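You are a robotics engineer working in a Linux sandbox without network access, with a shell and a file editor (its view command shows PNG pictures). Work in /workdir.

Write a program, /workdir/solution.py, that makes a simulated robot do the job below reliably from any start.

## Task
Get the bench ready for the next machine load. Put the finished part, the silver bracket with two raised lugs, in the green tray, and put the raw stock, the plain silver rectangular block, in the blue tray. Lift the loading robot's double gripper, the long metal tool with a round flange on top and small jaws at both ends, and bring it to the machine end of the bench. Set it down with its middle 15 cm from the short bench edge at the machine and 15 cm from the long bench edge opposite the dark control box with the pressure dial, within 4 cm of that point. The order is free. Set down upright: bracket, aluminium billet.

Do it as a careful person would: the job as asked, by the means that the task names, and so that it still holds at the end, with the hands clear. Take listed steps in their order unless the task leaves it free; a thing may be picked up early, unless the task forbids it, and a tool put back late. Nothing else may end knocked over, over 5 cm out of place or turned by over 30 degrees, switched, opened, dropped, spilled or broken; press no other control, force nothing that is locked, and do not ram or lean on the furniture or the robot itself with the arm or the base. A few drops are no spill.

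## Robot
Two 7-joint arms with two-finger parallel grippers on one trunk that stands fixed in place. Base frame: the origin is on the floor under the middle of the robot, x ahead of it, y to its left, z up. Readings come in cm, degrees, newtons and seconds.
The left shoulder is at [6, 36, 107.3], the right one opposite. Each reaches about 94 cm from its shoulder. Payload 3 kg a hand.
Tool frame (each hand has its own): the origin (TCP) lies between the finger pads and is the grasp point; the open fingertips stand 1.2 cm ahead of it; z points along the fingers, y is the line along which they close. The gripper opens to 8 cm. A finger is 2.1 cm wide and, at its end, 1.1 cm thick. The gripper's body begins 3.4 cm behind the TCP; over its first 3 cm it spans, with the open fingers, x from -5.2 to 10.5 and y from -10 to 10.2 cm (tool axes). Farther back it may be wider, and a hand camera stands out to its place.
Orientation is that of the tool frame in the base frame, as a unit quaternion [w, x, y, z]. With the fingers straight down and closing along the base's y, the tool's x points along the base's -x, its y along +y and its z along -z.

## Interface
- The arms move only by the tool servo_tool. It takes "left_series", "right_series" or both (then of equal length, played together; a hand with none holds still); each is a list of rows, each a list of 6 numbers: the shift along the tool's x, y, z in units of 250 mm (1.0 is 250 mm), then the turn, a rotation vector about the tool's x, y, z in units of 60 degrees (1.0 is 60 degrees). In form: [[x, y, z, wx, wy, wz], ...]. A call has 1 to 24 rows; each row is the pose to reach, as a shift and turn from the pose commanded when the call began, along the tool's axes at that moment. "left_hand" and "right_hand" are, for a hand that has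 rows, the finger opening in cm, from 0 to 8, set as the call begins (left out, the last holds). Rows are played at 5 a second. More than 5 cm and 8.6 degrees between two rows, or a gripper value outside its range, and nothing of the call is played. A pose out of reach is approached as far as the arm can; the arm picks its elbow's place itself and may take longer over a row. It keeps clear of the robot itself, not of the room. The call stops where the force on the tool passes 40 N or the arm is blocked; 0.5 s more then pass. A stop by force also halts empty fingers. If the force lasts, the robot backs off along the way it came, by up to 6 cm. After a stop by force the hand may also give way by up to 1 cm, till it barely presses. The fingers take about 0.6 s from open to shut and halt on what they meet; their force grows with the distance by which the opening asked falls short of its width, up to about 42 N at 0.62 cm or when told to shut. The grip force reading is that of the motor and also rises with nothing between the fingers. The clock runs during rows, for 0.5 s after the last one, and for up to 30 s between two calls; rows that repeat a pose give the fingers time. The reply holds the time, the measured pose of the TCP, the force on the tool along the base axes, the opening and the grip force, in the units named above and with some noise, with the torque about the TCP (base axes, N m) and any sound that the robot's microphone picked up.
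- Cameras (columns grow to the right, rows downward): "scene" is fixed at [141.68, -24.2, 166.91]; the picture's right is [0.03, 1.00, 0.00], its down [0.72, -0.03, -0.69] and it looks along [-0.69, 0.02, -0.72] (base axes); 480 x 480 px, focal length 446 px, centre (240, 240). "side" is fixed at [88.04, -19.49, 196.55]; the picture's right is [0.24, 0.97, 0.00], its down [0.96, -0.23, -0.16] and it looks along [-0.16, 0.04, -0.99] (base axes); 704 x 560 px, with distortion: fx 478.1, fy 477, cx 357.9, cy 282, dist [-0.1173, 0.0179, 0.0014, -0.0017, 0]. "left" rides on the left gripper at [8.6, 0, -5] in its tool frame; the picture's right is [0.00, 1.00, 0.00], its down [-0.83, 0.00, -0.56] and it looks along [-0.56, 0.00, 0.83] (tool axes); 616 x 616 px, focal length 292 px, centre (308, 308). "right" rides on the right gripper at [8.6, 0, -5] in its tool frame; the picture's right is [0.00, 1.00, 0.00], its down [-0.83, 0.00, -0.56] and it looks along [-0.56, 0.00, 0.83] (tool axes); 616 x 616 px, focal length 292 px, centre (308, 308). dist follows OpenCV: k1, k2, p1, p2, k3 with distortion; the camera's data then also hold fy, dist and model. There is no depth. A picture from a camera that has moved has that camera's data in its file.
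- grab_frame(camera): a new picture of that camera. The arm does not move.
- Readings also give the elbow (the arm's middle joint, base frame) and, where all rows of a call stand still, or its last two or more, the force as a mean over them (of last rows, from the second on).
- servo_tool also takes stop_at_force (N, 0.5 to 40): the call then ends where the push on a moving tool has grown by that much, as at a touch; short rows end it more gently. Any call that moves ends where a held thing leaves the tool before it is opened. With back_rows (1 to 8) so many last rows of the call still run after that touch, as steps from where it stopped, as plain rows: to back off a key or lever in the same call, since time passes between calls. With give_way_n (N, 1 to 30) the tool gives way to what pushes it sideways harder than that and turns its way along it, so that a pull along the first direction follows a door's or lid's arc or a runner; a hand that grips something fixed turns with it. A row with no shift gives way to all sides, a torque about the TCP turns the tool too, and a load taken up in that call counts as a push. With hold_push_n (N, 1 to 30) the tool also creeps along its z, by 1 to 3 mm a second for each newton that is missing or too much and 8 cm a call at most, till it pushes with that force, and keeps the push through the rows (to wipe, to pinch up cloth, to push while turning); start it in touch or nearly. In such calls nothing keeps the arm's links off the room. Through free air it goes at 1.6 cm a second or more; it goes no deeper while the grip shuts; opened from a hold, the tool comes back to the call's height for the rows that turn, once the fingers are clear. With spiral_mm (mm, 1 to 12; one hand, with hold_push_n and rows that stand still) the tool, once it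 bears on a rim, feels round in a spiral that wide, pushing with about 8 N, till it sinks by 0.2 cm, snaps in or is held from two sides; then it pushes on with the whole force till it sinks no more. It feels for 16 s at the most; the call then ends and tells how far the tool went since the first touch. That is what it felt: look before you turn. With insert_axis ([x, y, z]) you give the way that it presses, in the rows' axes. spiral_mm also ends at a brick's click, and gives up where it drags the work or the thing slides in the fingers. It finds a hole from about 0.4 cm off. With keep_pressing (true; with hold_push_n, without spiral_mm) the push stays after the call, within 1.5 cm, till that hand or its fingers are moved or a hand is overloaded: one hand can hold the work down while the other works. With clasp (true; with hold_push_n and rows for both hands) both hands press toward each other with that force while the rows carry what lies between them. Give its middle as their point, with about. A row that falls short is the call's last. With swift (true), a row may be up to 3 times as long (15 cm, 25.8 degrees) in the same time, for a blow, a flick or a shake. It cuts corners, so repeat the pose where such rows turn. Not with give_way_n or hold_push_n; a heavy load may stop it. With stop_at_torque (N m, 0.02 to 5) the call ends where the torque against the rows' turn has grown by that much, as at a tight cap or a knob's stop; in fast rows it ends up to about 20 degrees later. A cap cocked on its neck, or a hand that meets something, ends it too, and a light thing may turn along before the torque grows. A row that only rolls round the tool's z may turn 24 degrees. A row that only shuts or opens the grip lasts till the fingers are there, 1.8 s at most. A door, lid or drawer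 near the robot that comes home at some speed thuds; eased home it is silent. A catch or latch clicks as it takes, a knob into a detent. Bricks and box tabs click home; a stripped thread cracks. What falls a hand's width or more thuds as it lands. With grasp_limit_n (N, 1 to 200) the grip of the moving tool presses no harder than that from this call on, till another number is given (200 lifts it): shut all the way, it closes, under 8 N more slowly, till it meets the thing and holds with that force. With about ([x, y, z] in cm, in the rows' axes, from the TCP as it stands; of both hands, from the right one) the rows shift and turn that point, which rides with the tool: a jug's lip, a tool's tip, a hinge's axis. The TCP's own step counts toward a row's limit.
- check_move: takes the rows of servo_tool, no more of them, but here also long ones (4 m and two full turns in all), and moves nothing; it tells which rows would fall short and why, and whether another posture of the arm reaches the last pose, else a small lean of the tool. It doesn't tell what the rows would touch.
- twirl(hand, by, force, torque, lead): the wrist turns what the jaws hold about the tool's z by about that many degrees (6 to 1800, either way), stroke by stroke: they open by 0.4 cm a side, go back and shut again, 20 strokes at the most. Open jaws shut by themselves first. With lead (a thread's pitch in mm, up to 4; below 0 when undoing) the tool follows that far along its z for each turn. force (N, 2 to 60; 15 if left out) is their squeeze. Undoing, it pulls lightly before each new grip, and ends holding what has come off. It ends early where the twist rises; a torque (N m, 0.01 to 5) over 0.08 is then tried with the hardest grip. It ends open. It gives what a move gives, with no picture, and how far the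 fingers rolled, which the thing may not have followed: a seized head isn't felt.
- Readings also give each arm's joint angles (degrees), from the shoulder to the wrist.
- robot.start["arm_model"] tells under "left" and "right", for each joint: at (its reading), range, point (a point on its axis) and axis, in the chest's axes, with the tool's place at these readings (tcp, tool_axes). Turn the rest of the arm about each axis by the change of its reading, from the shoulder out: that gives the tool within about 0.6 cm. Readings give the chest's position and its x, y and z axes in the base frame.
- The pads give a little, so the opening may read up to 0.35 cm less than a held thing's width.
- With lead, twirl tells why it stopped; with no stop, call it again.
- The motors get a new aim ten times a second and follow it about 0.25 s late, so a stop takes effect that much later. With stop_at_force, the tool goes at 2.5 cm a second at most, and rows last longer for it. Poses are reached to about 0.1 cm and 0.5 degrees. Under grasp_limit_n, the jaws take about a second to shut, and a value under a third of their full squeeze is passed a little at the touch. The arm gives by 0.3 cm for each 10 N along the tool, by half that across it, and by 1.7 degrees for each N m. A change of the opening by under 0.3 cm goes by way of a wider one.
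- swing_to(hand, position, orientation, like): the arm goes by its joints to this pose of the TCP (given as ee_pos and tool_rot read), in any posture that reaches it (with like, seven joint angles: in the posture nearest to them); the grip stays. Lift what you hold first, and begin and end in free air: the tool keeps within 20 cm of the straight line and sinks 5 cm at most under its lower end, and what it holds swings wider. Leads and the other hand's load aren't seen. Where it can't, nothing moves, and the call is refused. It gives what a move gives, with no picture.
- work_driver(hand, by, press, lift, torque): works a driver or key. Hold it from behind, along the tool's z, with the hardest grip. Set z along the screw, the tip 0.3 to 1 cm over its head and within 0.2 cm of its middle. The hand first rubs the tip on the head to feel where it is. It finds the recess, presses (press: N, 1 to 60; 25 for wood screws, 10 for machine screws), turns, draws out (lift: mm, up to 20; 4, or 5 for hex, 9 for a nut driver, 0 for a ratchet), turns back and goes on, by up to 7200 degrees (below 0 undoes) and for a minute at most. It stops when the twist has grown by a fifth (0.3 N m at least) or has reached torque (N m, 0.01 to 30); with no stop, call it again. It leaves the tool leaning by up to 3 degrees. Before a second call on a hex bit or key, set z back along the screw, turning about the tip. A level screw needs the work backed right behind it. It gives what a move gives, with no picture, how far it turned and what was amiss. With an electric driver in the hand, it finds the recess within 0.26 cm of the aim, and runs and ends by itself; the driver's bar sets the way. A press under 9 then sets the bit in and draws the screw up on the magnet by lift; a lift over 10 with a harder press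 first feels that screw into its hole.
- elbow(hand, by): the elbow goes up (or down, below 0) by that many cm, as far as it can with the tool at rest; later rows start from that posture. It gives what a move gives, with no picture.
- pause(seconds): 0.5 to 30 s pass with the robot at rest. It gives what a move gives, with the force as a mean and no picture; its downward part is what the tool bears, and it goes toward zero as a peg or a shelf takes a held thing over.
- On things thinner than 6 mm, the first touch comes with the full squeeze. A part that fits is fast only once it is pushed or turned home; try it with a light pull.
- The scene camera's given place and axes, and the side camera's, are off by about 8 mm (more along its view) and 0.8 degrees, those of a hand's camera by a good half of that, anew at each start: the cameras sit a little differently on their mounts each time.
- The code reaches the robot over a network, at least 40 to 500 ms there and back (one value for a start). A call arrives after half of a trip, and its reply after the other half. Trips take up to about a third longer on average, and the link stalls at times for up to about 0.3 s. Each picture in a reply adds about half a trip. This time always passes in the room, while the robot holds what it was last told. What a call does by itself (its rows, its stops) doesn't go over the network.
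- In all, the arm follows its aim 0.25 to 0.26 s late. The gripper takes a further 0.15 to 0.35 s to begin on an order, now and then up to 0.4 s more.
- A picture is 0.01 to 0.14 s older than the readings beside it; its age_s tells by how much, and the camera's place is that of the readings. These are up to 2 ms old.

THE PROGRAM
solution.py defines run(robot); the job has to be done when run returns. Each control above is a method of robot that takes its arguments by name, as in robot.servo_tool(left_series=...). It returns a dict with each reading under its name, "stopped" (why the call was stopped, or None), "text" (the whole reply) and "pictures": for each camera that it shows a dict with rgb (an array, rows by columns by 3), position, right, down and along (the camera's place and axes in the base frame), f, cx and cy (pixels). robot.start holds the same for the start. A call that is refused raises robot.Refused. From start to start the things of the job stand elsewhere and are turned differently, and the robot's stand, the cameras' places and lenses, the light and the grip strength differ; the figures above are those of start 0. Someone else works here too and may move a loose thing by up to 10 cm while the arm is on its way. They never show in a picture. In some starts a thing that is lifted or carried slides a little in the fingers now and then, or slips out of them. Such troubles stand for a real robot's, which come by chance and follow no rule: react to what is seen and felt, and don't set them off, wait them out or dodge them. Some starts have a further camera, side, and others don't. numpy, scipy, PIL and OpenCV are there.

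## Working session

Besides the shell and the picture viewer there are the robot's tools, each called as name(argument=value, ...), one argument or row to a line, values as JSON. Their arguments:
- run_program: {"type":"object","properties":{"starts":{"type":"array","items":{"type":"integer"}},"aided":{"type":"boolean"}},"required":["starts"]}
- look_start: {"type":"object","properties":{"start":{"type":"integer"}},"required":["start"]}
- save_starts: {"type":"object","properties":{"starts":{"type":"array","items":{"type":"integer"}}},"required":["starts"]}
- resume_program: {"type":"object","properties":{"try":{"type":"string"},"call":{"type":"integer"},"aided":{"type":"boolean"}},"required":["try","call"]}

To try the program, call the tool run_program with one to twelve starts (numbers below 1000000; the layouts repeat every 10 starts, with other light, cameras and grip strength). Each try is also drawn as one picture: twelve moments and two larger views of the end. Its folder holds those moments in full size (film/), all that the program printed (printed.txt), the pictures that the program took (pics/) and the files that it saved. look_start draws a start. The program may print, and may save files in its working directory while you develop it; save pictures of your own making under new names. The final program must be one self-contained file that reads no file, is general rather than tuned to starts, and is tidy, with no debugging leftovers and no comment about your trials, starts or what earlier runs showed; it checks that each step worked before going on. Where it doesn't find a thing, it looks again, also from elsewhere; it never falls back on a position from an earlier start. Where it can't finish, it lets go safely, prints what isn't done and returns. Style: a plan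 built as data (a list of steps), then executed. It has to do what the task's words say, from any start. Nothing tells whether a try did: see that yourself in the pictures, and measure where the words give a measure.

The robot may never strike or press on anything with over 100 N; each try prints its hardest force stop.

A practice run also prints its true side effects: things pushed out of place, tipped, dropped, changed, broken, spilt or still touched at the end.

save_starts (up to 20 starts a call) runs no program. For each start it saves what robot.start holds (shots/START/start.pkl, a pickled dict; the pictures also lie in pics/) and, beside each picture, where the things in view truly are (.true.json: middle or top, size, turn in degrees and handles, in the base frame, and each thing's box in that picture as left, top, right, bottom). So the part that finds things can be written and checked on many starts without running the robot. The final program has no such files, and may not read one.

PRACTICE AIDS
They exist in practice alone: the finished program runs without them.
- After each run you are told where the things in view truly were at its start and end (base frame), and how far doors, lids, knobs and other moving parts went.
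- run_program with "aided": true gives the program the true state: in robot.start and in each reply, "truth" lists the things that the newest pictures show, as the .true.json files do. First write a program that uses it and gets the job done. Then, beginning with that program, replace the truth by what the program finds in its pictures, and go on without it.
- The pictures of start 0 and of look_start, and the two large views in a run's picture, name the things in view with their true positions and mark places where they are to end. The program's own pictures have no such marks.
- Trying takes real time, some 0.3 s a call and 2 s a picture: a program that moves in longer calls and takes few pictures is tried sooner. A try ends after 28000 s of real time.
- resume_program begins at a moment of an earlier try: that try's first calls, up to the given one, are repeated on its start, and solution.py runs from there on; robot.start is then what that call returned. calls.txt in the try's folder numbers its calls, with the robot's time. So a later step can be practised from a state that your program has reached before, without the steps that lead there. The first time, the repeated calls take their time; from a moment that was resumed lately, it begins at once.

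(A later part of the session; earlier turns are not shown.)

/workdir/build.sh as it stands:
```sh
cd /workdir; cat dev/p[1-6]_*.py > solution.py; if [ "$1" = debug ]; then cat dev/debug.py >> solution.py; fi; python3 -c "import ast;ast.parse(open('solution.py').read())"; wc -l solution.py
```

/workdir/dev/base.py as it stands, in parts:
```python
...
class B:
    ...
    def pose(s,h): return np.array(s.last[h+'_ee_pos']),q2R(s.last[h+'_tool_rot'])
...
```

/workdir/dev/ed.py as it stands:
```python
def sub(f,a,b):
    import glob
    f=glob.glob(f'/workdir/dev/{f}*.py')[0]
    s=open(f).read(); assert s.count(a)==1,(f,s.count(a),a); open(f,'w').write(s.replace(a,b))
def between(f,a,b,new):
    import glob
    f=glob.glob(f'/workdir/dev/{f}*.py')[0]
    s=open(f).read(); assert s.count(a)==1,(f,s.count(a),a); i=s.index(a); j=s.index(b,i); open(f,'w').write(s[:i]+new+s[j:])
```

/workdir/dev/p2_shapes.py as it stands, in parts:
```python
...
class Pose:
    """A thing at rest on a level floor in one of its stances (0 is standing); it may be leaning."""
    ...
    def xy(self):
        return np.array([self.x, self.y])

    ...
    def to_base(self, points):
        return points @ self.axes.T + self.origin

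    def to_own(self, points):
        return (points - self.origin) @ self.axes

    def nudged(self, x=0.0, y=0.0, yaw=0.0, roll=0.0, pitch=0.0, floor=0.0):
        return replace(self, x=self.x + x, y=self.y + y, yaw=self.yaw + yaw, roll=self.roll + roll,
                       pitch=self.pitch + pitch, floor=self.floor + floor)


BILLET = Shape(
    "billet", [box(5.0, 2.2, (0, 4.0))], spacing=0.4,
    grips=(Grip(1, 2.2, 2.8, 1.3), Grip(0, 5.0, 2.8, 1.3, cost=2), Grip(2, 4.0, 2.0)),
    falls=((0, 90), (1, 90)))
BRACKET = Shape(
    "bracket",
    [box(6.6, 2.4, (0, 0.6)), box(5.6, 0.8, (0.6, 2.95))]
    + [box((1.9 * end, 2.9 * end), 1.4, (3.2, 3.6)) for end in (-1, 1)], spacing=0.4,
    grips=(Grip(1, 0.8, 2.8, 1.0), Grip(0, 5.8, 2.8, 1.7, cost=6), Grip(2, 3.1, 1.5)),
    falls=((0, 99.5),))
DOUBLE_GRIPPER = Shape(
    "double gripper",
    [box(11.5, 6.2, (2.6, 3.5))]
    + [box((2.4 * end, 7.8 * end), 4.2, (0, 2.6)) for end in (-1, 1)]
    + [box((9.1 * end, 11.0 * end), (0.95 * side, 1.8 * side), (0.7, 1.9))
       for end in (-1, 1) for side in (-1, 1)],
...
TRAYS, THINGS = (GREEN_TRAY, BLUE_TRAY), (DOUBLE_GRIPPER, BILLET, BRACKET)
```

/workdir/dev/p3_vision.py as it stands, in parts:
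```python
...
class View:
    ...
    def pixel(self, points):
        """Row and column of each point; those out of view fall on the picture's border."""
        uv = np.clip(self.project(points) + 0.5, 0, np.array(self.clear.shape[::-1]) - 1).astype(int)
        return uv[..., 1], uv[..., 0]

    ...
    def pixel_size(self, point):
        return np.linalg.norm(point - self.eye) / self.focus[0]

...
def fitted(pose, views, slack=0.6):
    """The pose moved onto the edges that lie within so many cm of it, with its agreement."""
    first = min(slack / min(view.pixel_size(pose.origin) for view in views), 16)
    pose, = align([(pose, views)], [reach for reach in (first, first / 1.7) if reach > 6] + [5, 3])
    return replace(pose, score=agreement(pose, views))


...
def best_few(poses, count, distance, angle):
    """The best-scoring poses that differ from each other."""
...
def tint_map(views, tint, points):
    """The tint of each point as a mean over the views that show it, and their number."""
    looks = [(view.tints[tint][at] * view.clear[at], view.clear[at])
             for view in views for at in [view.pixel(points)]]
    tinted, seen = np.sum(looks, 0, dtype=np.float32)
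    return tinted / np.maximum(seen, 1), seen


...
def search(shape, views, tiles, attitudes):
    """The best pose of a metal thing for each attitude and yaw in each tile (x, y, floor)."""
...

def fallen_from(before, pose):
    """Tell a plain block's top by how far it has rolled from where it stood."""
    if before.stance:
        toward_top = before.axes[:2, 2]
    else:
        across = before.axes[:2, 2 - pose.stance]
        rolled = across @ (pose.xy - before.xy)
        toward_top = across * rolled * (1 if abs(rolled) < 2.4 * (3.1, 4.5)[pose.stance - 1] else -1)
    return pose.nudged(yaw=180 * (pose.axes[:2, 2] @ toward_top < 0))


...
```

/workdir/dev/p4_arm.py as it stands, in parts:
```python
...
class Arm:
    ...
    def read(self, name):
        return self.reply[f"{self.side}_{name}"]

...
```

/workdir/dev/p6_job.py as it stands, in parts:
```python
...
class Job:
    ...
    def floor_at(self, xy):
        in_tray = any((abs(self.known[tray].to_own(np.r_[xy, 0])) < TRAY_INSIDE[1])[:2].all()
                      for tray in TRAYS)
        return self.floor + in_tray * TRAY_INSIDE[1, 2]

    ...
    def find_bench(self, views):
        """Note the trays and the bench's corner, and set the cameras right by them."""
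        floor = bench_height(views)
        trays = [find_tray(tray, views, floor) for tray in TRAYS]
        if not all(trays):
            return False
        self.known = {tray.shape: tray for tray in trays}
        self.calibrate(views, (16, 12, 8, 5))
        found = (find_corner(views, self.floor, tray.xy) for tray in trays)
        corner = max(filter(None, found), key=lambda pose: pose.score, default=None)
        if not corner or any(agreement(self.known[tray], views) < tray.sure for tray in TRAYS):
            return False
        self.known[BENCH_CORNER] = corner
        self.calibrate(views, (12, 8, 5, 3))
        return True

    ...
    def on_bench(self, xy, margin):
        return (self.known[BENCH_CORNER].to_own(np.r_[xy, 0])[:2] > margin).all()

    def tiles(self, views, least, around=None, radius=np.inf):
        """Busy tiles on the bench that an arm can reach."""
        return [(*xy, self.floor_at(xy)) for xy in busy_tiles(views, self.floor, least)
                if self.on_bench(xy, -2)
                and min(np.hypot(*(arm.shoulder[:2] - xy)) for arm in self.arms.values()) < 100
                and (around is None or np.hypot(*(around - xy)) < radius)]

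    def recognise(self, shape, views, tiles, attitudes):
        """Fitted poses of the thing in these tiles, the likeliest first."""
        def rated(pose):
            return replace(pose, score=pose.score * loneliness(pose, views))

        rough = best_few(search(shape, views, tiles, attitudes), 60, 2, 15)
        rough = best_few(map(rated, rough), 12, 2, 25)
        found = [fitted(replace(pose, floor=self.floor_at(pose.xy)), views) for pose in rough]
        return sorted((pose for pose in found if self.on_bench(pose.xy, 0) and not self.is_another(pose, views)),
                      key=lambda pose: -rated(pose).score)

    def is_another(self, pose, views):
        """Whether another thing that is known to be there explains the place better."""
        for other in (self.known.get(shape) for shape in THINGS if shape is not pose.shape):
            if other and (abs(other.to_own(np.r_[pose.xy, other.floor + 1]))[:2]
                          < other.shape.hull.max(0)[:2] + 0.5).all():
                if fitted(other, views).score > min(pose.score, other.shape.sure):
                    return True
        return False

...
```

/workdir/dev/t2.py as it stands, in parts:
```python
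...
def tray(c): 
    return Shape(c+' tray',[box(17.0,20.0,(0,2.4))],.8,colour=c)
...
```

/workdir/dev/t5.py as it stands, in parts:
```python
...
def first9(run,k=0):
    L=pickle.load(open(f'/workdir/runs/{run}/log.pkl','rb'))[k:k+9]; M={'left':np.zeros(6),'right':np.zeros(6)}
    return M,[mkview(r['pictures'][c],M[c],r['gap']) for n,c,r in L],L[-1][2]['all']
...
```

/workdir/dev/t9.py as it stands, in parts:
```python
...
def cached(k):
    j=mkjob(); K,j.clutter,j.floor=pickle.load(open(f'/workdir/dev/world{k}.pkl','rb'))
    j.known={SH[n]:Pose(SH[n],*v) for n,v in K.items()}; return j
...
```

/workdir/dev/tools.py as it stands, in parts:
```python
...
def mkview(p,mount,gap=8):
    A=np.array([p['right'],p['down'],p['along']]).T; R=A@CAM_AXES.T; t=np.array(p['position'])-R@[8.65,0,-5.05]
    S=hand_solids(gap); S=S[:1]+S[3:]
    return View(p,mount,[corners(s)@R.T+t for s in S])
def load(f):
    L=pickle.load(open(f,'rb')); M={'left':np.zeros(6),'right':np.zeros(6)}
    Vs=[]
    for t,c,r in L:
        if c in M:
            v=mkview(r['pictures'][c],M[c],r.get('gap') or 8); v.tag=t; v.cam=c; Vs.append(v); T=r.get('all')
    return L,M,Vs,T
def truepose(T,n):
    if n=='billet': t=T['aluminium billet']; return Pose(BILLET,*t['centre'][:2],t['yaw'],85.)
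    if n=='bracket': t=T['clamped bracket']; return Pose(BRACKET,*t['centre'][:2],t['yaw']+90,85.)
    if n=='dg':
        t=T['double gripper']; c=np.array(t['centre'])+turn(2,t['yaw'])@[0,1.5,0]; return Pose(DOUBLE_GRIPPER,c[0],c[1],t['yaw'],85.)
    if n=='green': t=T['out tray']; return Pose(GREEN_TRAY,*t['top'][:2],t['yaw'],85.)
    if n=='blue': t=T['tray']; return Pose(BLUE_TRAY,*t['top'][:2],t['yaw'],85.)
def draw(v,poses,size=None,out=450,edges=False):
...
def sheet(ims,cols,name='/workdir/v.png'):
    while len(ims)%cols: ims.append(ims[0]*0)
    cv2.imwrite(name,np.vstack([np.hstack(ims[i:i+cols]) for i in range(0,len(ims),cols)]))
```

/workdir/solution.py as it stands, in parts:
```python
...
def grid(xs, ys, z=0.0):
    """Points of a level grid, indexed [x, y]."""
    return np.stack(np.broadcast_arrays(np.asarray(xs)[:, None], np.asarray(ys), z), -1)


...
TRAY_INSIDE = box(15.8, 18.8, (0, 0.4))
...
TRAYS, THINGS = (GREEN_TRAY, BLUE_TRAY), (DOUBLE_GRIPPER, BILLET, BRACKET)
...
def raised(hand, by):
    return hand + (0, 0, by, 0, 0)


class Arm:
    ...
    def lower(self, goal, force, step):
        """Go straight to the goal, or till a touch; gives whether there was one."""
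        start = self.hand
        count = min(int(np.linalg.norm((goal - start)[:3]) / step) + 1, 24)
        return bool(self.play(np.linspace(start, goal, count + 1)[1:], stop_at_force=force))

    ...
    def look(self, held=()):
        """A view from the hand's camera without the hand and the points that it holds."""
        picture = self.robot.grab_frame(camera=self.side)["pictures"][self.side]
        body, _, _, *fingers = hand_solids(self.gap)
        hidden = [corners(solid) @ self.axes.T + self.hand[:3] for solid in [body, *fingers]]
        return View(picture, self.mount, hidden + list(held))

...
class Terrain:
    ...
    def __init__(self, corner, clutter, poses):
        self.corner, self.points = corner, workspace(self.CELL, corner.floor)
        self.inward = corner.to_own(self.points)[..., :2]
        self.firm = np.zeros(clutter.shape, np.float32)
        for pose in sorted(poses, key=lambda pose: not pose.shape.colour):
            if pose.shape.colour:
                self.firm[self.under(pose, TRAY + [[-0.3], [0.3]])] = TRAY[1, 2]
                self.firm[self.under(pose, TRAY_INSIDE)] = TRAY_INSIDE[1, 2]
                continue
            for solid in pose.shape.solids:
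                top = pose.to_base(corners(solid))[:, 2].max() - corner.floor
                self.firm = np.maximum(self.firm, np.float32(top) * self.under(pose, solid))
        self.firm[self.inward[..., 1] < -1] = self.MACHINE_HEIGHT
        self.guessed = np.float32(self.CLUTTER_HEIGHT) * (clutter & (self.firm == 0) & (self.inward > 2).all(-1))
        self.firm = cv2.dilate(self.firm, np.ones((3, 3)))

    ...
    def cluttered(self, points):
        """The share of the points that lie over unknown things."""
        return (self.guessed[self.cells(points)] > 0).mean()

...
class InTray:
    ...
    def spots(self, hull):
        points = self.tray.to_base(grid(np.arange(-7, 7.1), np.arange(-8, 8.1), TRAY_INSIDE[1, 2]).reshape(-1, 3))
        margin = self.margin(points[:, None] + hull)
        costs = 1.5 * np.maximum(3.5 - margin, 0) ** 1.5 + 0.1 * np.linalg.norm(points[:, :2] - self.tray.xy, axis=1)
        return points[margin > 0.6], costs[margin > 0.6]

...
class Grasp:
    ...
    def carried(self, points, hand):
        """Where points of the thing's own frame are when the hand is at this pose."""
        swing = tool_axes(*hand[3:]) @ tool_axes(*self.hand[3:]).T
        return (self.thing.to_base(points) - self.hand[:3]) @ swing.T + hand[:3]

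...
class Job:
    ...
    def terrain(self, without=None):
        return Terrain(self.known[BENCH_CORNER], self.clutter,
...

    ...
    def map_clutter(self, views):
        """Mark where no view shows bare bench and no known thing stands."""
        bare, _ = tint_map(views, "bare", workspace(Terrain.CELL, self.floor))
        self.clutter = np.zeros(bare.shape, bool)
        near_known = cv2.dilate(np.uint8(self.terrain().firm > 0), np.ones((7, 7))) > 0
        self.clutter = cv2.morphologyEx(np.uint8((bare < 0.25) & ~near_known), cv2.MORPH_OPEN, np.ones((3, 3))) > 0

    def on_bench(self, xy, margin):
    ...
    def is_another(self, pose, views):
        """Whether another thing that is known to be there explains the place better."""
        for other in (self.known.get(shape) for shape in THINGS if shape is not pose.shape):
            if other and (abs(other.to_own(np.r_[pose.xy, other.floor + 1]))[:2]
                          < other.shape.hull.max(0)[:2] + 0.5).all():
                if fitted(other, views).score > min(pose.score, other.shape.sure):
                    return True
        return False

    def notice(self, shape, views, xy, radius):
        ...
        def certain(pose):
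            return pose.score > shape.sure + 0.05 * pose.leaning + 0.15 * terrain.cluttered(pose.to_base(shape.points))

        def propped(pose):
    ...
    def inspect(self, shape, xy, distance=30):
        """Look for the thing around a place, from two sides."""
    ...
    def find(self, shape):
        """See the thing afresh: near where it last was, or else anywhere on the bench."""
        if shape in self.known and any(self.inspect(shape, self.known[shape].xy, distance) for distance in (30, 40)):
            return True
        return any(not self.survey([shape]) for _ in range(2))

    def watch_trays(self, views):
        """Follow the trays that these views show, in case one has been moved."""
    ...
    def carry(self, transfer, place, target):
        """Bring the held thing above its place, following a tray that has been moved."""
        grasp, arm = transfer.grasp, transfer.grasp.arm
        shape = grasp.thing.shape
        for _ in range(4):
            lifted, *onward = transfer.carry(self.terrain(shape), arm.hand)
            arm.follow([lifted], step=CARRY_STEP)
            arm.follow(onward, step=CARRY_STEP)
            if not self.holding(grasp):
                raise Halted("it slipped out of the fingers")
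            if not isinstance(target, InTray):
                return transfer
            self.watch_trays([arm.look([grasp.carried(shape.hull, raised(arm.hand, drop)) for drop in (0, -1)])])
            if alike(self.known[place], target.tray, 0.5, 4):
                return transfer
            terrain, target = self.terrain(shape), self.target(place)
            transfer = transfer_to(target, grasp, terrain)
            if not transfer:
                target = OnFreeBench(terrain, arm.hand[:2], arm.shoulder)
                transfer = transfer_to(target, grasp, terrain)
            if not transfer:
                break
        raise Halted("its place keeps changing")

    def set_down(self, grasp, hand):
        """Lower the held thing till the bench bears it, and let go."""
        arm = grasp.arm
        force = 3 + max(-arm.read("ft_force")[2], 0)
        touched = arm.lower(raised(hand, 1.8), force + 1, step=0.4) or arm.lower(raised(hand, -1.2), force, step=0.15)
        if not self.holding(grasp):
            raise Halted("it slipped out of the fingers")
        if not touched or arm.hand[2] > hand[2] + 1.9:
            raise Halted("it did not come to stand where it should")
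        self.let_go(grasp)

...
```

```bash
cd /workdir; sed -n '6,36p' runs/015_start35/debug.txt | cut -c1-160; grep -B4 -A3 "refused" runs/015_start35/debug.txt | cut -c1-200; echo ==33; sed -n '6,62p' runs/015_start33/debug.txt | cut -c1-140 | grep -v "still?"
```

```text
  [28] choose 2s right w 2.2 open 5.2 pick [ 51.6 -12.8  87.7 -49.7 -12. ] put [ 86.2 -43.9  88.1 -49.7 -12. ] cost 1.3 InTray
  [30] still? billet (51.5,-12.8) yaw 130 st 0 sc 0.71 err 0.13 0.2
      truth aluminium billet [60.2, -13.3, 87.0] yaw -44.0 tilt 0
  [32] still? billet (51.5,-12.8) yaw 130 st 0 sc 0.01 err 8.68 -5.8
billet: it is not where it was; looking again
  [38] recognise 2v 13t 4s billet (60.3,-13.3) yaw 136 st 0 sc 0.72 err 0.10 0.4 [(2, 0.34), (0, 0.27), (0, 0.2)]
  [39] choose 2s right w 2.2 open 5.2 pick [ 60.3 -13.3  87.7 -43.6 -12. ] put [ 86.5 -44.9  88.1 -43.6 -12. ] cost 1.2 InTray
  [41] still? billet (60.3,-13.3) yaw 136 st 0 sc 0.71 err 0.12 0.1
  [43] still? billet (60.3,-13.4) yaw 135 st 0 sc 0.64 err 0.14 -0.7
    [46] t=116.3 right [60.23, -13.42, 87.72] gap 2.18 F [-0.3, 0.3, -1.3] 
    [51] t=127.4 right [76.07, -31.74, 94.38] gap 0.0 F [-0.1, 0.5, 0.0] 
    [52] t=129.0 right [76.15, -31.81, 94.36] gap 0.0 F [0.7, -0.8, -0.4] 
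billet: tipped on purpose at 1.8/3; looking again
      truth out tray [85.2, -21.8, 85.4] yaw -180.0 tilt None
      truth aluminium billet [72.9, -31.9, 87.0] yaw -82.0 tilt 0
  [57] tray update green tray (85.4,-21.9) yaw 0 st 0 sc 0.80 err 0.19 0.0
  [57] recognise 2v 18t 6s billet (78.9,-15.4) yaw 88 st 1 sc 0.42 err 17.52 -9.9 [(1, 0.39), (1, 0.33), (0, 0.27)]
  [57] recognise 2v 3t 7s billet (81.8,-38.9) yaw 20 st 2 sc 0.42 err 11.33 -78.4 [(1, 0.37), (1, 0.36), (2, 0.36)]
  [61] recognise 2v 31t 7s billet (89.7,-13.4) yaw 3 st 0 sc 0.27 err 24.95 85.4 [(2, 0.24), (2, 0.24), (1, 0.26)]
  [61] recognise 2v 3t 5s billet (91.1,-14.5) yaw 6 st 1 sc 0.30 err 25.16 88.0 [(0, 0.3), (2, 0.28), (0, 0.28)]
  [84] recognise 9v 126t 37s billet (74.2,-30.3) yaw 9 st 0 sc 0.30 err 2.04 -89.4 [(1, 0.24), (0, 0.2), (1, 0.24)]
  [89] recognise 2v 19t 5s billet (80.8,-40.8) yaw 103 st 1 sc 0.43 err 11.88 4.8 [(1, 0.36), (0, 0.29), (1, 0.28)]
  [89] survey 49s floor 85.02 green tray (85.4,-21.9) yaw 0 st 0 sc 0.80 err 0.19 0.0; blue tray (88.9,-46.3) yaw 15 st 0 sc 0.95 err 0.11 -0.4; bench corner (4
  [90] choose 3s right w 4.0 open 7.0 pick [ 80.8 -40.8  87.  -77.2   0. ] put [ 69.  -51.   86.6 -92.2   0. ] cost 36.0 OnFreeBench
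  [92] still? billet (81.1,-40.8) yaw 285 st 1 sc 0.32 err 12.08 6.8
billet: it is not where it was; looking again
  [96] recognise 2v 17t 4s billet (79.7,-29.6) yaw -0 st 1 sc 0.33 err 7.16 81.8 [(0, 0.24), (2, 0.13), (0, 0.07)]
  [96] recognise 2v 3t 5s billet (81.5,-40.3) yaw 16 st 1 sc 0.40 err 12.01 -82.2 [(1, 0.36), (2, 0.36), (0, 0.26)]
  [100] recognise 2v 31t 7s billet (91.6,-33.5) yaw 11 st 1 sc 0.39 err 18.80 -87.2 [(1, 0.35), (1, 0.28), (1, 0.27)]
  [100] recognise 2v 3t 4s billet (91.6,-33.5) yaw 12 st 1 sc 0.35 err 18.74 -86.0 [(0, 0.31), (0, 0.35), (1, 0.28)]
  [122] recognise 9v 128t 36s billet (84.2,-54.3) yaw 105 st 1 sc 0.37 err 25.13 7.1 [(1, 0.34), (0, 0.38), (2, 0.32)]
  [181] still? bracket (54.7,17.1) yaw 49 st 0 sc 0.64 err 0.19 0.3
    [184] t=574.3 right [54.78, 17.03, 87.49] gap 0.73 F [-0.1, 0.2, 0.3] 
    [189] t=586.2 right [82.05, -18.06, 92.85] gap 0.01 F [-0.3, 0.6, 0.2] 
    [189] note ['right hand out of reach, approached as far as the arm can: row 1 (row 1: the arm is stretched; short by 1.7 cm and 0.0 degrees)']
bracket: a move was refused: row 1 steps farther than a row can; nothing moved; looking again
      truth clamped bracket [84.2, -19.6, 86.4] yaw -10.0 tilt 100
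  [195] recognise 2v 17t 5s bracket (84.3,-19.6) yaw 80 st 1 sc 0.59 err 0.12 0.1 [(1, 0.28), (0, 0.26), (0, 0.29)]
  [196] choose 5s right w 3.1 open 6.1 pick [ 84.  -19.6  87.   80.1   0. ] put [ 66.1  -9.   86.6 -54.9   0. ] cost 42.9 OnFreeBench
==33
  [27] choose 1s right w 2.2 open 5.2 pick [ 75.8  -3.7  87.9 -15.9 -25. ] put [ 91.3 -43.   88.3  -0.9 -25. ] cost 2.1 InTray
    [34] t=96.1 right [75.9, -3.69, 87.92] gap 2.13 F [0.8, 0.0, 2.4] 
    [39] t=108.5 right [89.34, -39.64, 94.49] gap 0.0 F [-1.0, -0.2, 0.4] 
    [40] t=110.2 right [89.34, -39.64, 94.49] gap 0.0 F [-0.4, -0.4, 0.2] 
billet: tipped on purpose at 3.6/4; looking again
      truth aluminium billet [89.5, -39.2, 86.5] yaw -172.0 tilt 90
      truth tray [92.1, -44.4, 85.4] yaw 13.0 tilt None
  [46] tray update blue tray (92.4,-44.5) yaw 13 st 0 sc 0.72 err 0.29 0.4
  [46] recognise 2v 22t 6s billet (89.6,-39.2) yaw 8 st 1 sc 0.74 err 0.09 0.0 [(1, 0.45), (1, 0.42), (1, 0.37)]
  [47] choose 3s right w 5.0 open 6.6 pick [ 89.7 -40.1  87.4 113.   36. ] put [ 65.1 -44.9  87.    8.   36. ] cost 62.3 OnFreeBench
    [55] t=149.2 right [89.72, -40.04, 87.35] gap 4.96 F [1.2, 0.0, -0.2] 
    [59] t=162.4 right [69.82, -43.98, 92.46] gap 0.0 F [-1.0, -0.3, -0.1] stopped in row 9 (right hand): the held thing left the tool
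billet: stopped in row 9 (right hand): the held thing left the tool; the commanded pose is now the measured one; looking again
      truth aluminium billet [73.1, -42.8, 86.1] yaw 128.0 tilt 90
  [65] tray update blue tray (92.2,-44.4) yaw 13 st 0 sc 0.86 err 0.11 0.5
  [65] recognise 2v 15t 5s billet (73.2,-42.9) yaw 128 st 1 sc 0.82 err 0.09 0.3 [(1, 0.36), (0, 0.33), (1, 0.29)]
  [66] choose 3s right w 5.0 open 8.0 pick [ 72.6 -43.3  86.9  38.3 -25. ] put [ 66.5 -44.6  88.1  38.3  54. ] cost 10.6 OnFreeBench
      truth aluminium billet [66.8, -36.4, 86.1] yaw 128.0 tilt 90
billet: it is not where it was; looking again
  [75] recognise 2v 14t 4s billet (67.0,-36.4) yaw 128 st 1 sc 0.83 err 0.17 0.1 [(1, 0.31), (1, 0.29), (1, 0.3)]
  [76] choose 1s right w 5.0 open 8.0 pick [ 66.4 -36.8  86.9  38.1 -25. ] put [ 66.5 -44.6  88.1  38.1  54. ] cost 10.8 OnFreeBench
    [83] t=217.7 right [66.29, -36.82, 86.9] gap 4.95 F [0.2, 0.4, 0.2] 
    [86] t=229.0 right [66.44, -44.19, 92.97] gap 0.01 F [0.7, 0.4, -0.4] stopped in row 18 (right hand): the held thing left the tool
billet: stopped in row 18 (right hand): the held thing left the tool; the commanded pose is now the measured one; looking again
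      truth aluminium billet [64.3, -43.8, 86.1] yaw 83.0 tilt 90
  [92] recognise 2v 17t 4s billet (64.4,-43.8) yaw 83 st 1 sc 0.73 err 0.14 0.1 [(1, 0.39), (1, 0.38), (0, 0.4)]
  [93] choose 2s right w 5.0 open 8.0 pick [ 63.7 -43.7  86.9  -6.9 -25. ] put [ 66.4 -45.5  88.1 -51.9  54. ] cost 10.5 OnFreeBench
    [100] t=259.2 right [63.51, -43.72, 86.95] gap 4.92 F [-0.1, 0.3, 0.0] 
    [101] t=261.4 right [63.54, -43.78, 92.59] gap 0.0 F [0.5, -0.2, 1.4] stopped in row 8 (right hand): the held thing left the tool
billet: stopped in row 8 (right hand): the held thing left the tool; the commanded pose is now the measured one; looking again
  [106] recognise 2v 14t 4s billet (64.5,-43.9) yaw 83 st 1 sc 0.78 err 0.13 -0.3 [(1, 0.33), (0, 0.33), (2, 0.21)]
  [107] choose 2s right w 5.0 open 8.0 pick [ 63.8 -43.8  86.9  -7.3 -25. ] put [ 66.4 -45.5  88.1 -52.3  54. ] cost 10.7 OnFreeBench
    [114] t=290.8 right [63.84, -43.71, 86.94] gap 4.94 F [-0.3, 0.1, -0.2] 
    [119] t=309.4 right [66.4, -45.57, 87.95] gap 4.94 F [-0.5, 0.0, 0.6] stopped in row 16 (right hand): touch
      truth aluminium billet [66.2, -45.2, 87.0] yaw 37.0 tilt 180
  [124] recognise 1v 5t 1s billet (66.3,-45.2) yaw 38 st 0 sc 0.71 err 0.13 0.8 [(1, 0.31), (2, 0.26), (2, 0.23)]
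  [125] choose 1s right w 2.2 open 5.2 pick [ 66.4 -45.2  87.9  37.8 -25. ] put [ 90.6 -41.7  88.3  22.8 -25. ] cost 2.5 InTray
    [132] t=336.4 right [66.38, -45.1, 87.95] gap 2.15 F [0.5, 0.4, 0.2] 
      truth aluminium billet [90.3, -41.8, 92.3] yaw 23.0 tilt 180
    [137] t=352.6 right [90.58, -41.7, 88.33] gap 2.15 F [0.0, 0.0, 0.5] stopped in row 16 (right hand): touch
      truth aluminium billet [90.4, -41.8, 87.4] yaw 23.0 tilt 180
  [142] tray update blue tray (92.1,-44.4) yaw 13 st 0 sc 0.78 err 0.05 0.4
  [142] recognise 1v 5t 1s billet (90.5,-41.7) yaw 22 st 0 sc 0.79 err 0.09 -0.6 [(2, 0.56), (1, 0.38), (1, 0.33)]
```

```bash
cd /workdir; export OMP_NUM_THREADS=1 OPENBLAS_NUM_THREADS=1; cat > /tmp/e2.py <<'E'
__name__='x'
exec(open('/workdir/dev/t9.py').read())
ims=[]
for s,n,ps in ((35,57,[Pose(BILLET,72.9,-31.9,-82,85.),Pose(BILLET,78.9,-15.4,88,85.4,1)]),(35,89,[Pose(BILLET,80.8,-40.8,103,85.4,1)])):
    L=[l for l in pickle.load(open(f'/workdir/runs/015_start{s}/log.pkl','rb')) if l[0]<=n][-2:]
    V=[mkview(r['pictures'][c],r['mount']) for k,c,r in L]
    for p0 in ps:
        q=fitted(p0,V); print(q.xy.round(1),round(q.yaw),q.stance,round(q.score,2),cached(5).known[DOUBLE_GRIPPER].to_own(np.r_[q.xy,86]).round(1))
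        ims+=[draw(v,[q],out=300,size=70) for v in V]
sheet(ims,3)
E
python3 /tmp/e2.py
```

```text
[ 73.  -31.9] -81 0 0.69 [9.8 5.8 1. ]
[ 78.9 -15.4] 89 1 0.4 [ 4.3 22.4  1. ]
[ 80.7 -40.8] 104 1 0.43 [21.4  3.5  1. ]
```

View /workdir/v.png

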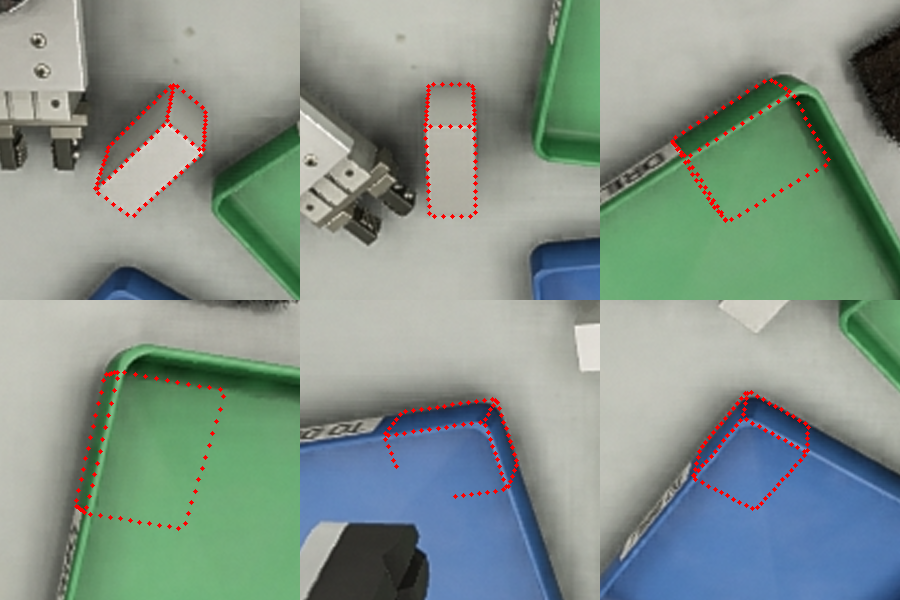

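```bash
cd /workdir; export OMP_NUM_THREADS=1 OPENBLAS_NUM_THREADS=1; python3 - <<'E'
import sys; sys.path.insert(0,'dev')
from ed import *
sub('p3','''def fallen_from(''','''def colourful(pose, views):
    """How much of a thing's place shows the colour of a tray."""
    points = pose.to_base(0.6 * pose.shape.points + 0.4 * pose.shape.points.mean(0))
    return sum(tint_map(views, tray.colour, points)[0].mean() for tray in TRAYS)


def fallen_from(''')
between('p6','''            if other and (abs(other.to_own''','''        return False

    def notice''','''            if other and other.covers(pose.xy) and fitted(other, views).score > min(pose.score, other.shape.sure):
                return True
''')
sub('p2','''    def nudged(''','''    def covers(self, xy):
        """Whether this place on the floor is under the thing or right beside it."""
        point, boxes = self.to_own(np.r_[xy, self.floor + 1.8]), self.shape.boxes
        return ((boxes[:, 0] - 1 < point) & (point < boxes[:, 1] + 1)).all(1).any()

    def nudged(''')
E
cat > /tmp/f.py <<'E'
exec(open('/workdir/dev/tools.py').read())
res={}
for f in sorted(glob.glob('/workdir/runs/01[2345]_*/log.pkl')):
    L=pickle.load(open(f,'rb'))
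    for n,c,r in L[12::2]:
        v=None
        for name,shape in (('aluminium billet',BILLET),('clamped bracket',BRACKET)):
            t=r['all'].get(name)
            if not t or t['tilt'] not in (0,90,100) or abs(t['foot_top_z'][0]-85.4)>.15: continue
            v=v or mkview(r['pictures'][c],r['mount'],r['gap'] or 8)
            if not v.clear[v.pixel(np.array(t['centre']))] or v.pixel_size(np.array(t['centre']))>.15: continue
            st=int(t['tilt']>0)
            ps=[fitted(Pose(shape,*t['centre'][:2],t['yaw']+(90 if shape is BRACKET else 0)+k,85.4,st),[v]) for k in ((0,180) if st else (0,))]
            p=max(ps,key=lambda p:p.score)
            if p.score>.42: res.setdefault((shape.name,st),[]).append(round(float(colourful(p,[v])),2))
for k,v in res.items(): print(k,len(v),np.percentile(v,[0,50,90,97,100]))
for s,n,p in ((35,57,Pose(BILLET,78.9,-15.4,88,85.4,1)),(35,89,Pose(BILLET,80.8,-40.8,103,85.4,1))):
    L=[l for l in pickle.load(open(f'/workdir/runs/015_start{s}/log.pkl','rb')) if l[0]<=n][-2:]
    print(colourful(p,[mkview(r['pictures'][c],r['mount']) for k,c,r in L]))
E
timeout 570 python3 /tmp/f.py
```

```text
('bracket', 0) 58 [0.    0.01  0.133 0.25  0.48 ]
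('billet', 0) 45 [0.     0.3    0.704  0.7568 0.78  ]
('billet', 1) 22 [0.     0.145  0.26   0.3148 0.34  ]
1.0
1.0
```

```bash
cd /workdir; export OMP_NUM_THREADS=1 OPENBLAS_NUM_THREADS=1; python3 - <<'E'
import sys; sys.path.insert(0,'dev')
from ed import *
between('p6','''        rough = best_few(search(shape, views, tiles, attitudes), 60, 2, 15)''','''    def is_another''','''        def plausible(pose):
            return self.on_bench(pose.xy, 0) and colourful(pose, views) < 0.92

        rough = best_few(search(shape, views, tiles, attitudes), 60, 2, 15)
        rough = best_few(map(rated, filter(plausible, rough)), 12, 2, 25)
        found = [fitted(replace(pose, floor=self.floor_at(pose.xy)), views) for pose in rough]
        return sorted((pose for pose in found if plausible(pose) and not self.is_another(pose, views)),
                      key=lambda pose: -rated(pose).score)

''')
E
cat > /tmp/e3.py <<'E'
__name__='x'
exec(open('/workdir/dev/t9.py').read())
for s,n in ((35,57),(35,89),(35,96)):
    L=[l for l in pickle.load(open(f'/workdir/runs/015_start{s}/log.pkl','rb')) if l[0]<=n][-2:]
    V=[mkview(r['pictures'][c],r['mount']) for k,c,r in L]; j=cached(5)
    p=j.notice(BILLET,V,np.array([76,-32]),18); print(p and (p.xy.round(1),p.stance,round(p.score,2)))
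# each part looked for where only the other things are
for run in ('013_start43','013_start44','013_start48','013_start51','013_start52'):
    L=pickle.load(open(f'/workdir/runs/{run}/log.pkl','rb')); T=L[-1][2]['all']; j=cached(int(run[-1]))
    for s,n in ((DOUBLE_GRIPPER,'dg'),(BILLET,'billet'),(BRACKET,'bracket')): j.known[s]=truepose(T,n); j.known[s]=replace(j.known[s],floor=j.floor_at(j.known[s].xy))
    for there,sl in ((DOUBLE_GRIPPER,L[-6:-4]),(BRACKET,L[-4:-2]),(BILLET,L[-2:])):
        V=[mkview(r['pictures'][c],r['mount']) for k,c,r in sl]; xy=j.known[there].xy; out=[]
        for s in (BILLET,BRACKET):
            if s is there: continue
            f=[p for p in j.recognise(s,V,j.tiles(V,1,xy,9),s.rests) if np.linalg.norm(p.xy-j.known[s].xy)>3]
            out.append((s.name,f and round(float(f[0].score),2)))
        print(run,there.name,out)
E
timeout 570 python3 /tmp/e3.py
```

```text
(array([ 73. , -31.9]), 0, np.float64(0.69))
(array([ 72.9, -31.9]), 0, np.float64(0.68))
(array([ 73., -32.]), 0, np.float64(0.72))
013_start43 double gripper [('billet', 0.27), ('bracket', 0.25)]
013_start43 bracket [('billet', 0.26)]
013_start43 billet [('bracket', 0.32)]
013_start44 double gripper [('billet', []), ('bracket', 0.27)]
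013_start44 bracket [('billet', 0.34)]
013_start44 billet [('bracket', 0.31)]
013_start48 double gripper [('billet', 0.35), ('bracket', 0.24)]
013_start48 bracket [('billet', 0.19)]
013_start48 billet [('bracket', 0.31)]
013_start51 double gripper [('billet', 0.21), ('bracket', 0.23)]
013_start51 bracket [('billet', 0.28)]
013_start51 billet [('bracket', 0.25)]
013_start52 double gripper [('billet', 0.21), ('bracket', [])]
013_start52 bracket [('billet', 0.17)]
013_start52 billet [('bracket', 0.28)]
```

```bash
cd /workdir; sh build.sh; python3 -m pyflakes solution.py 2>&1 | head; awk 'length>110{c++} length>120{d++} END{print c,d}' solution.py; awk 'length>110{print FILENAME": "FNR": "length}' dev/p[1-6]_*.py | tr '\n' ';'; python3 --version; python3 - <<'E'
import ast,re
s=open('/workdir/solution.py').read()
names=[n.name for n in ast.walk(ast.parse(s)) if isinstance(n,(ast.FunctionDef,ast.ClassDef))]+re.findall(r'\b[A-Z][A-Z_]{2,}\b',s)
print([n for n in set(names) if len(re.findall(r'\b'+n+r'\b',s))<2])
E
```

```text
1384 solution.py
python3.13: No module named pyflakes
9 
dev/p5_plan.py: 28: 113;dev/p5_plan.py: 71: 114;dev/p5_plan.py: 73: 117;dev/p6_job.py: 117: 115;dev/p6_job.py: 146: 114;dev/p6_job.py: 155: 119;dev/p6_job.py: 185: 117;dev/p6_job.py: 272: 113;dev/p6_job.py: 288: 118;Python 3.13.15
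['BORDER_CONSTANT', 'INTER_LINEAR', 'DONE', 'NOT', 'run', 'MORPH_OPEN']
```

```bash
cd /workdir; python3 - <<'E'
import sys; sys.path.insert(0,'dev')
from ed import *
sub('p5','''        self.guessed = np.float32(self.CLUTTER_HEIGHT) * (clutter & (self.firm == 0) & (self.inward > 2).all(-1))
''','''        unknown = clutter & (self.firm == 0) & (self.inward > 2).all(-1)
        self.guessed = np.float32(self.CLUTTER_HEIGHT) * unknown
''')
between('p5','''        points = self.tray.to_base(grid(np.arange(-7''','''        return points[margin > 0.6]''','''        places = grid(np.arange(-7, 7.1), np.arange(-8, 8.1), TRAY_INSIDE[1, 2]).reshape(-1, 3)
        points = self.tray.to_base(places)
        margin = self.margin(points[:, None] + hull)
        costs = 1.5 * np.maximum(3.5 - margin, 0) ** 1.5 + 0.1 * np.linalg.norm(places[:, :2], axis=1)
''')
sub('p6','''        self.clutter = cv2.morphologyEx(np.uint8((bare < 0.25) & ~near_known), cv2.MORPH_OPEN, np.ones((3, 3))) > 0
''','''        covered = np.uint8((bare < 0.25) & ~near_known)
        self.clutter = cv2.morphologyEx(covered, cv2.MORPH_OPEN, np.ones((3, 3))) > 0
''')
between('p6','''        for other in (self.known.get(shape) for shape in THINGS''','''    def notice''','''        others = [other for shape, other in self.known.items() if shape in THINGS and shape is not pose.shape]
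        return any(other.covers(pose.xy) and fitted(other, views).score > min(pose.score, other.shape.sure)
                   for other in others)

''')
sub('p6','''            return pose.score > shape.sure + 0.05 * pose.leaning + 0.15 * terrain.cluttered(pose.to_base(shape.points))
''','''            doubt = 0.05 * pose.leaning + 0.15 * terrain.cluttered(pose.to_base(shape.points))
            return pose.score > shape.sure + doubt
''')
sub('p6','''        if shape in self.known and any(self.inspect(shape, self.known[shape].xy, distance) for distance in (30, 40)):
''','''        last = self.known.get(shape)
        if last and any(self.inspect(shape, last.xy, distance) for distance in (30, 40)):
''')
sub('p6','''            self.watch_trays([arm.look([grasp.carried(shape.hull, raised(arm.hand, drop)) for drop in (0, -1)])])
''','''            held = [grasp.carried(shape.hull, raised(arm.hand, slide)) for slide in (0, -1)]
            self.watch_trays([arm.look(held)])
''')
sub('p6','''        touched = arm.lower(raised(hand, 1.8), force + 1, step=0.4) or arm.lower(raised(hand, -1.2), force, step=0.15)
''','''        touched = (arm.lower(raised(hand, 1.8), force + 1, step=0.4)
                   or arm.lower(raised(hand, -1.2), force, step=0.15))
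''')
E
sh build.sh;  awk 'length>110{print FILENAME": "FNR": "length}' dev/p[1-6]_*.py; sed -n '/def notice/,/def watch_trays/p' solution.py
```

```text
1390 solution.py
    def notice(self, shape, views, xy, radius):
        """Search the views around a place; note the thing if it is surely there."""
        terrain = self.terrain(shape)

        def certain(pose):
            doubt = 0.05 * pose.leaning + 0.15 * terrain.cluttered(pose.to_base(shape.points))
            return pose.score > shape.sure + doubt

        def propped(pose):
            return terrain.highest(pose.to_base(shape.points)) > pose.floor + 1.5

        found = self.recognise(shape, views, self.tiles(views, 1, xy, radius), shape.rests)
        if not any(map(certain, found)):
            tiles = [(*pose.xy, pose.floor) for pose in found if propped(pose)]
            found = filter(propped, self.recognise(shape, views, tiles[:3], shape.leans))
        pose, before = next(filter(certain, found), None), self.known.get(shape)
        if not pose:
            return None
        if shape is BILLET and pose.stance and before:
            pose = fallen_from(before, pose)
        self.known[shape] = pose
        return pose

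    def inspect(self, shape, xy, distance=30):
        """Look for the thing around a place, from two sides."""
        target = np.r_[xy, self.floor]
        arm = min(self.arms.values(),
                  key=lambda arm: np.linalg.norm(target - arm.shoulder) - 10 * (arm is self.active))
        views = self.views_from(arm, arm.viewpoints(target, distance, self.terrain().risk))
        if not views:
            return None
        self.watch_trays(views)
        return self.notice(shape, views, xy, 0.6 * distance)

    def find(self, shape):
        """See the thing afresh: near where it last was, or else anywhere on the bench."""
        last = self.known.get(shape)
        if last and any(self.inspect(shape, last.xy, distance) for distance in (30, 40)):
            return True
        return any(not self.survey([shape]) for _ in range(2))

    def watch_trays(self, views):
```

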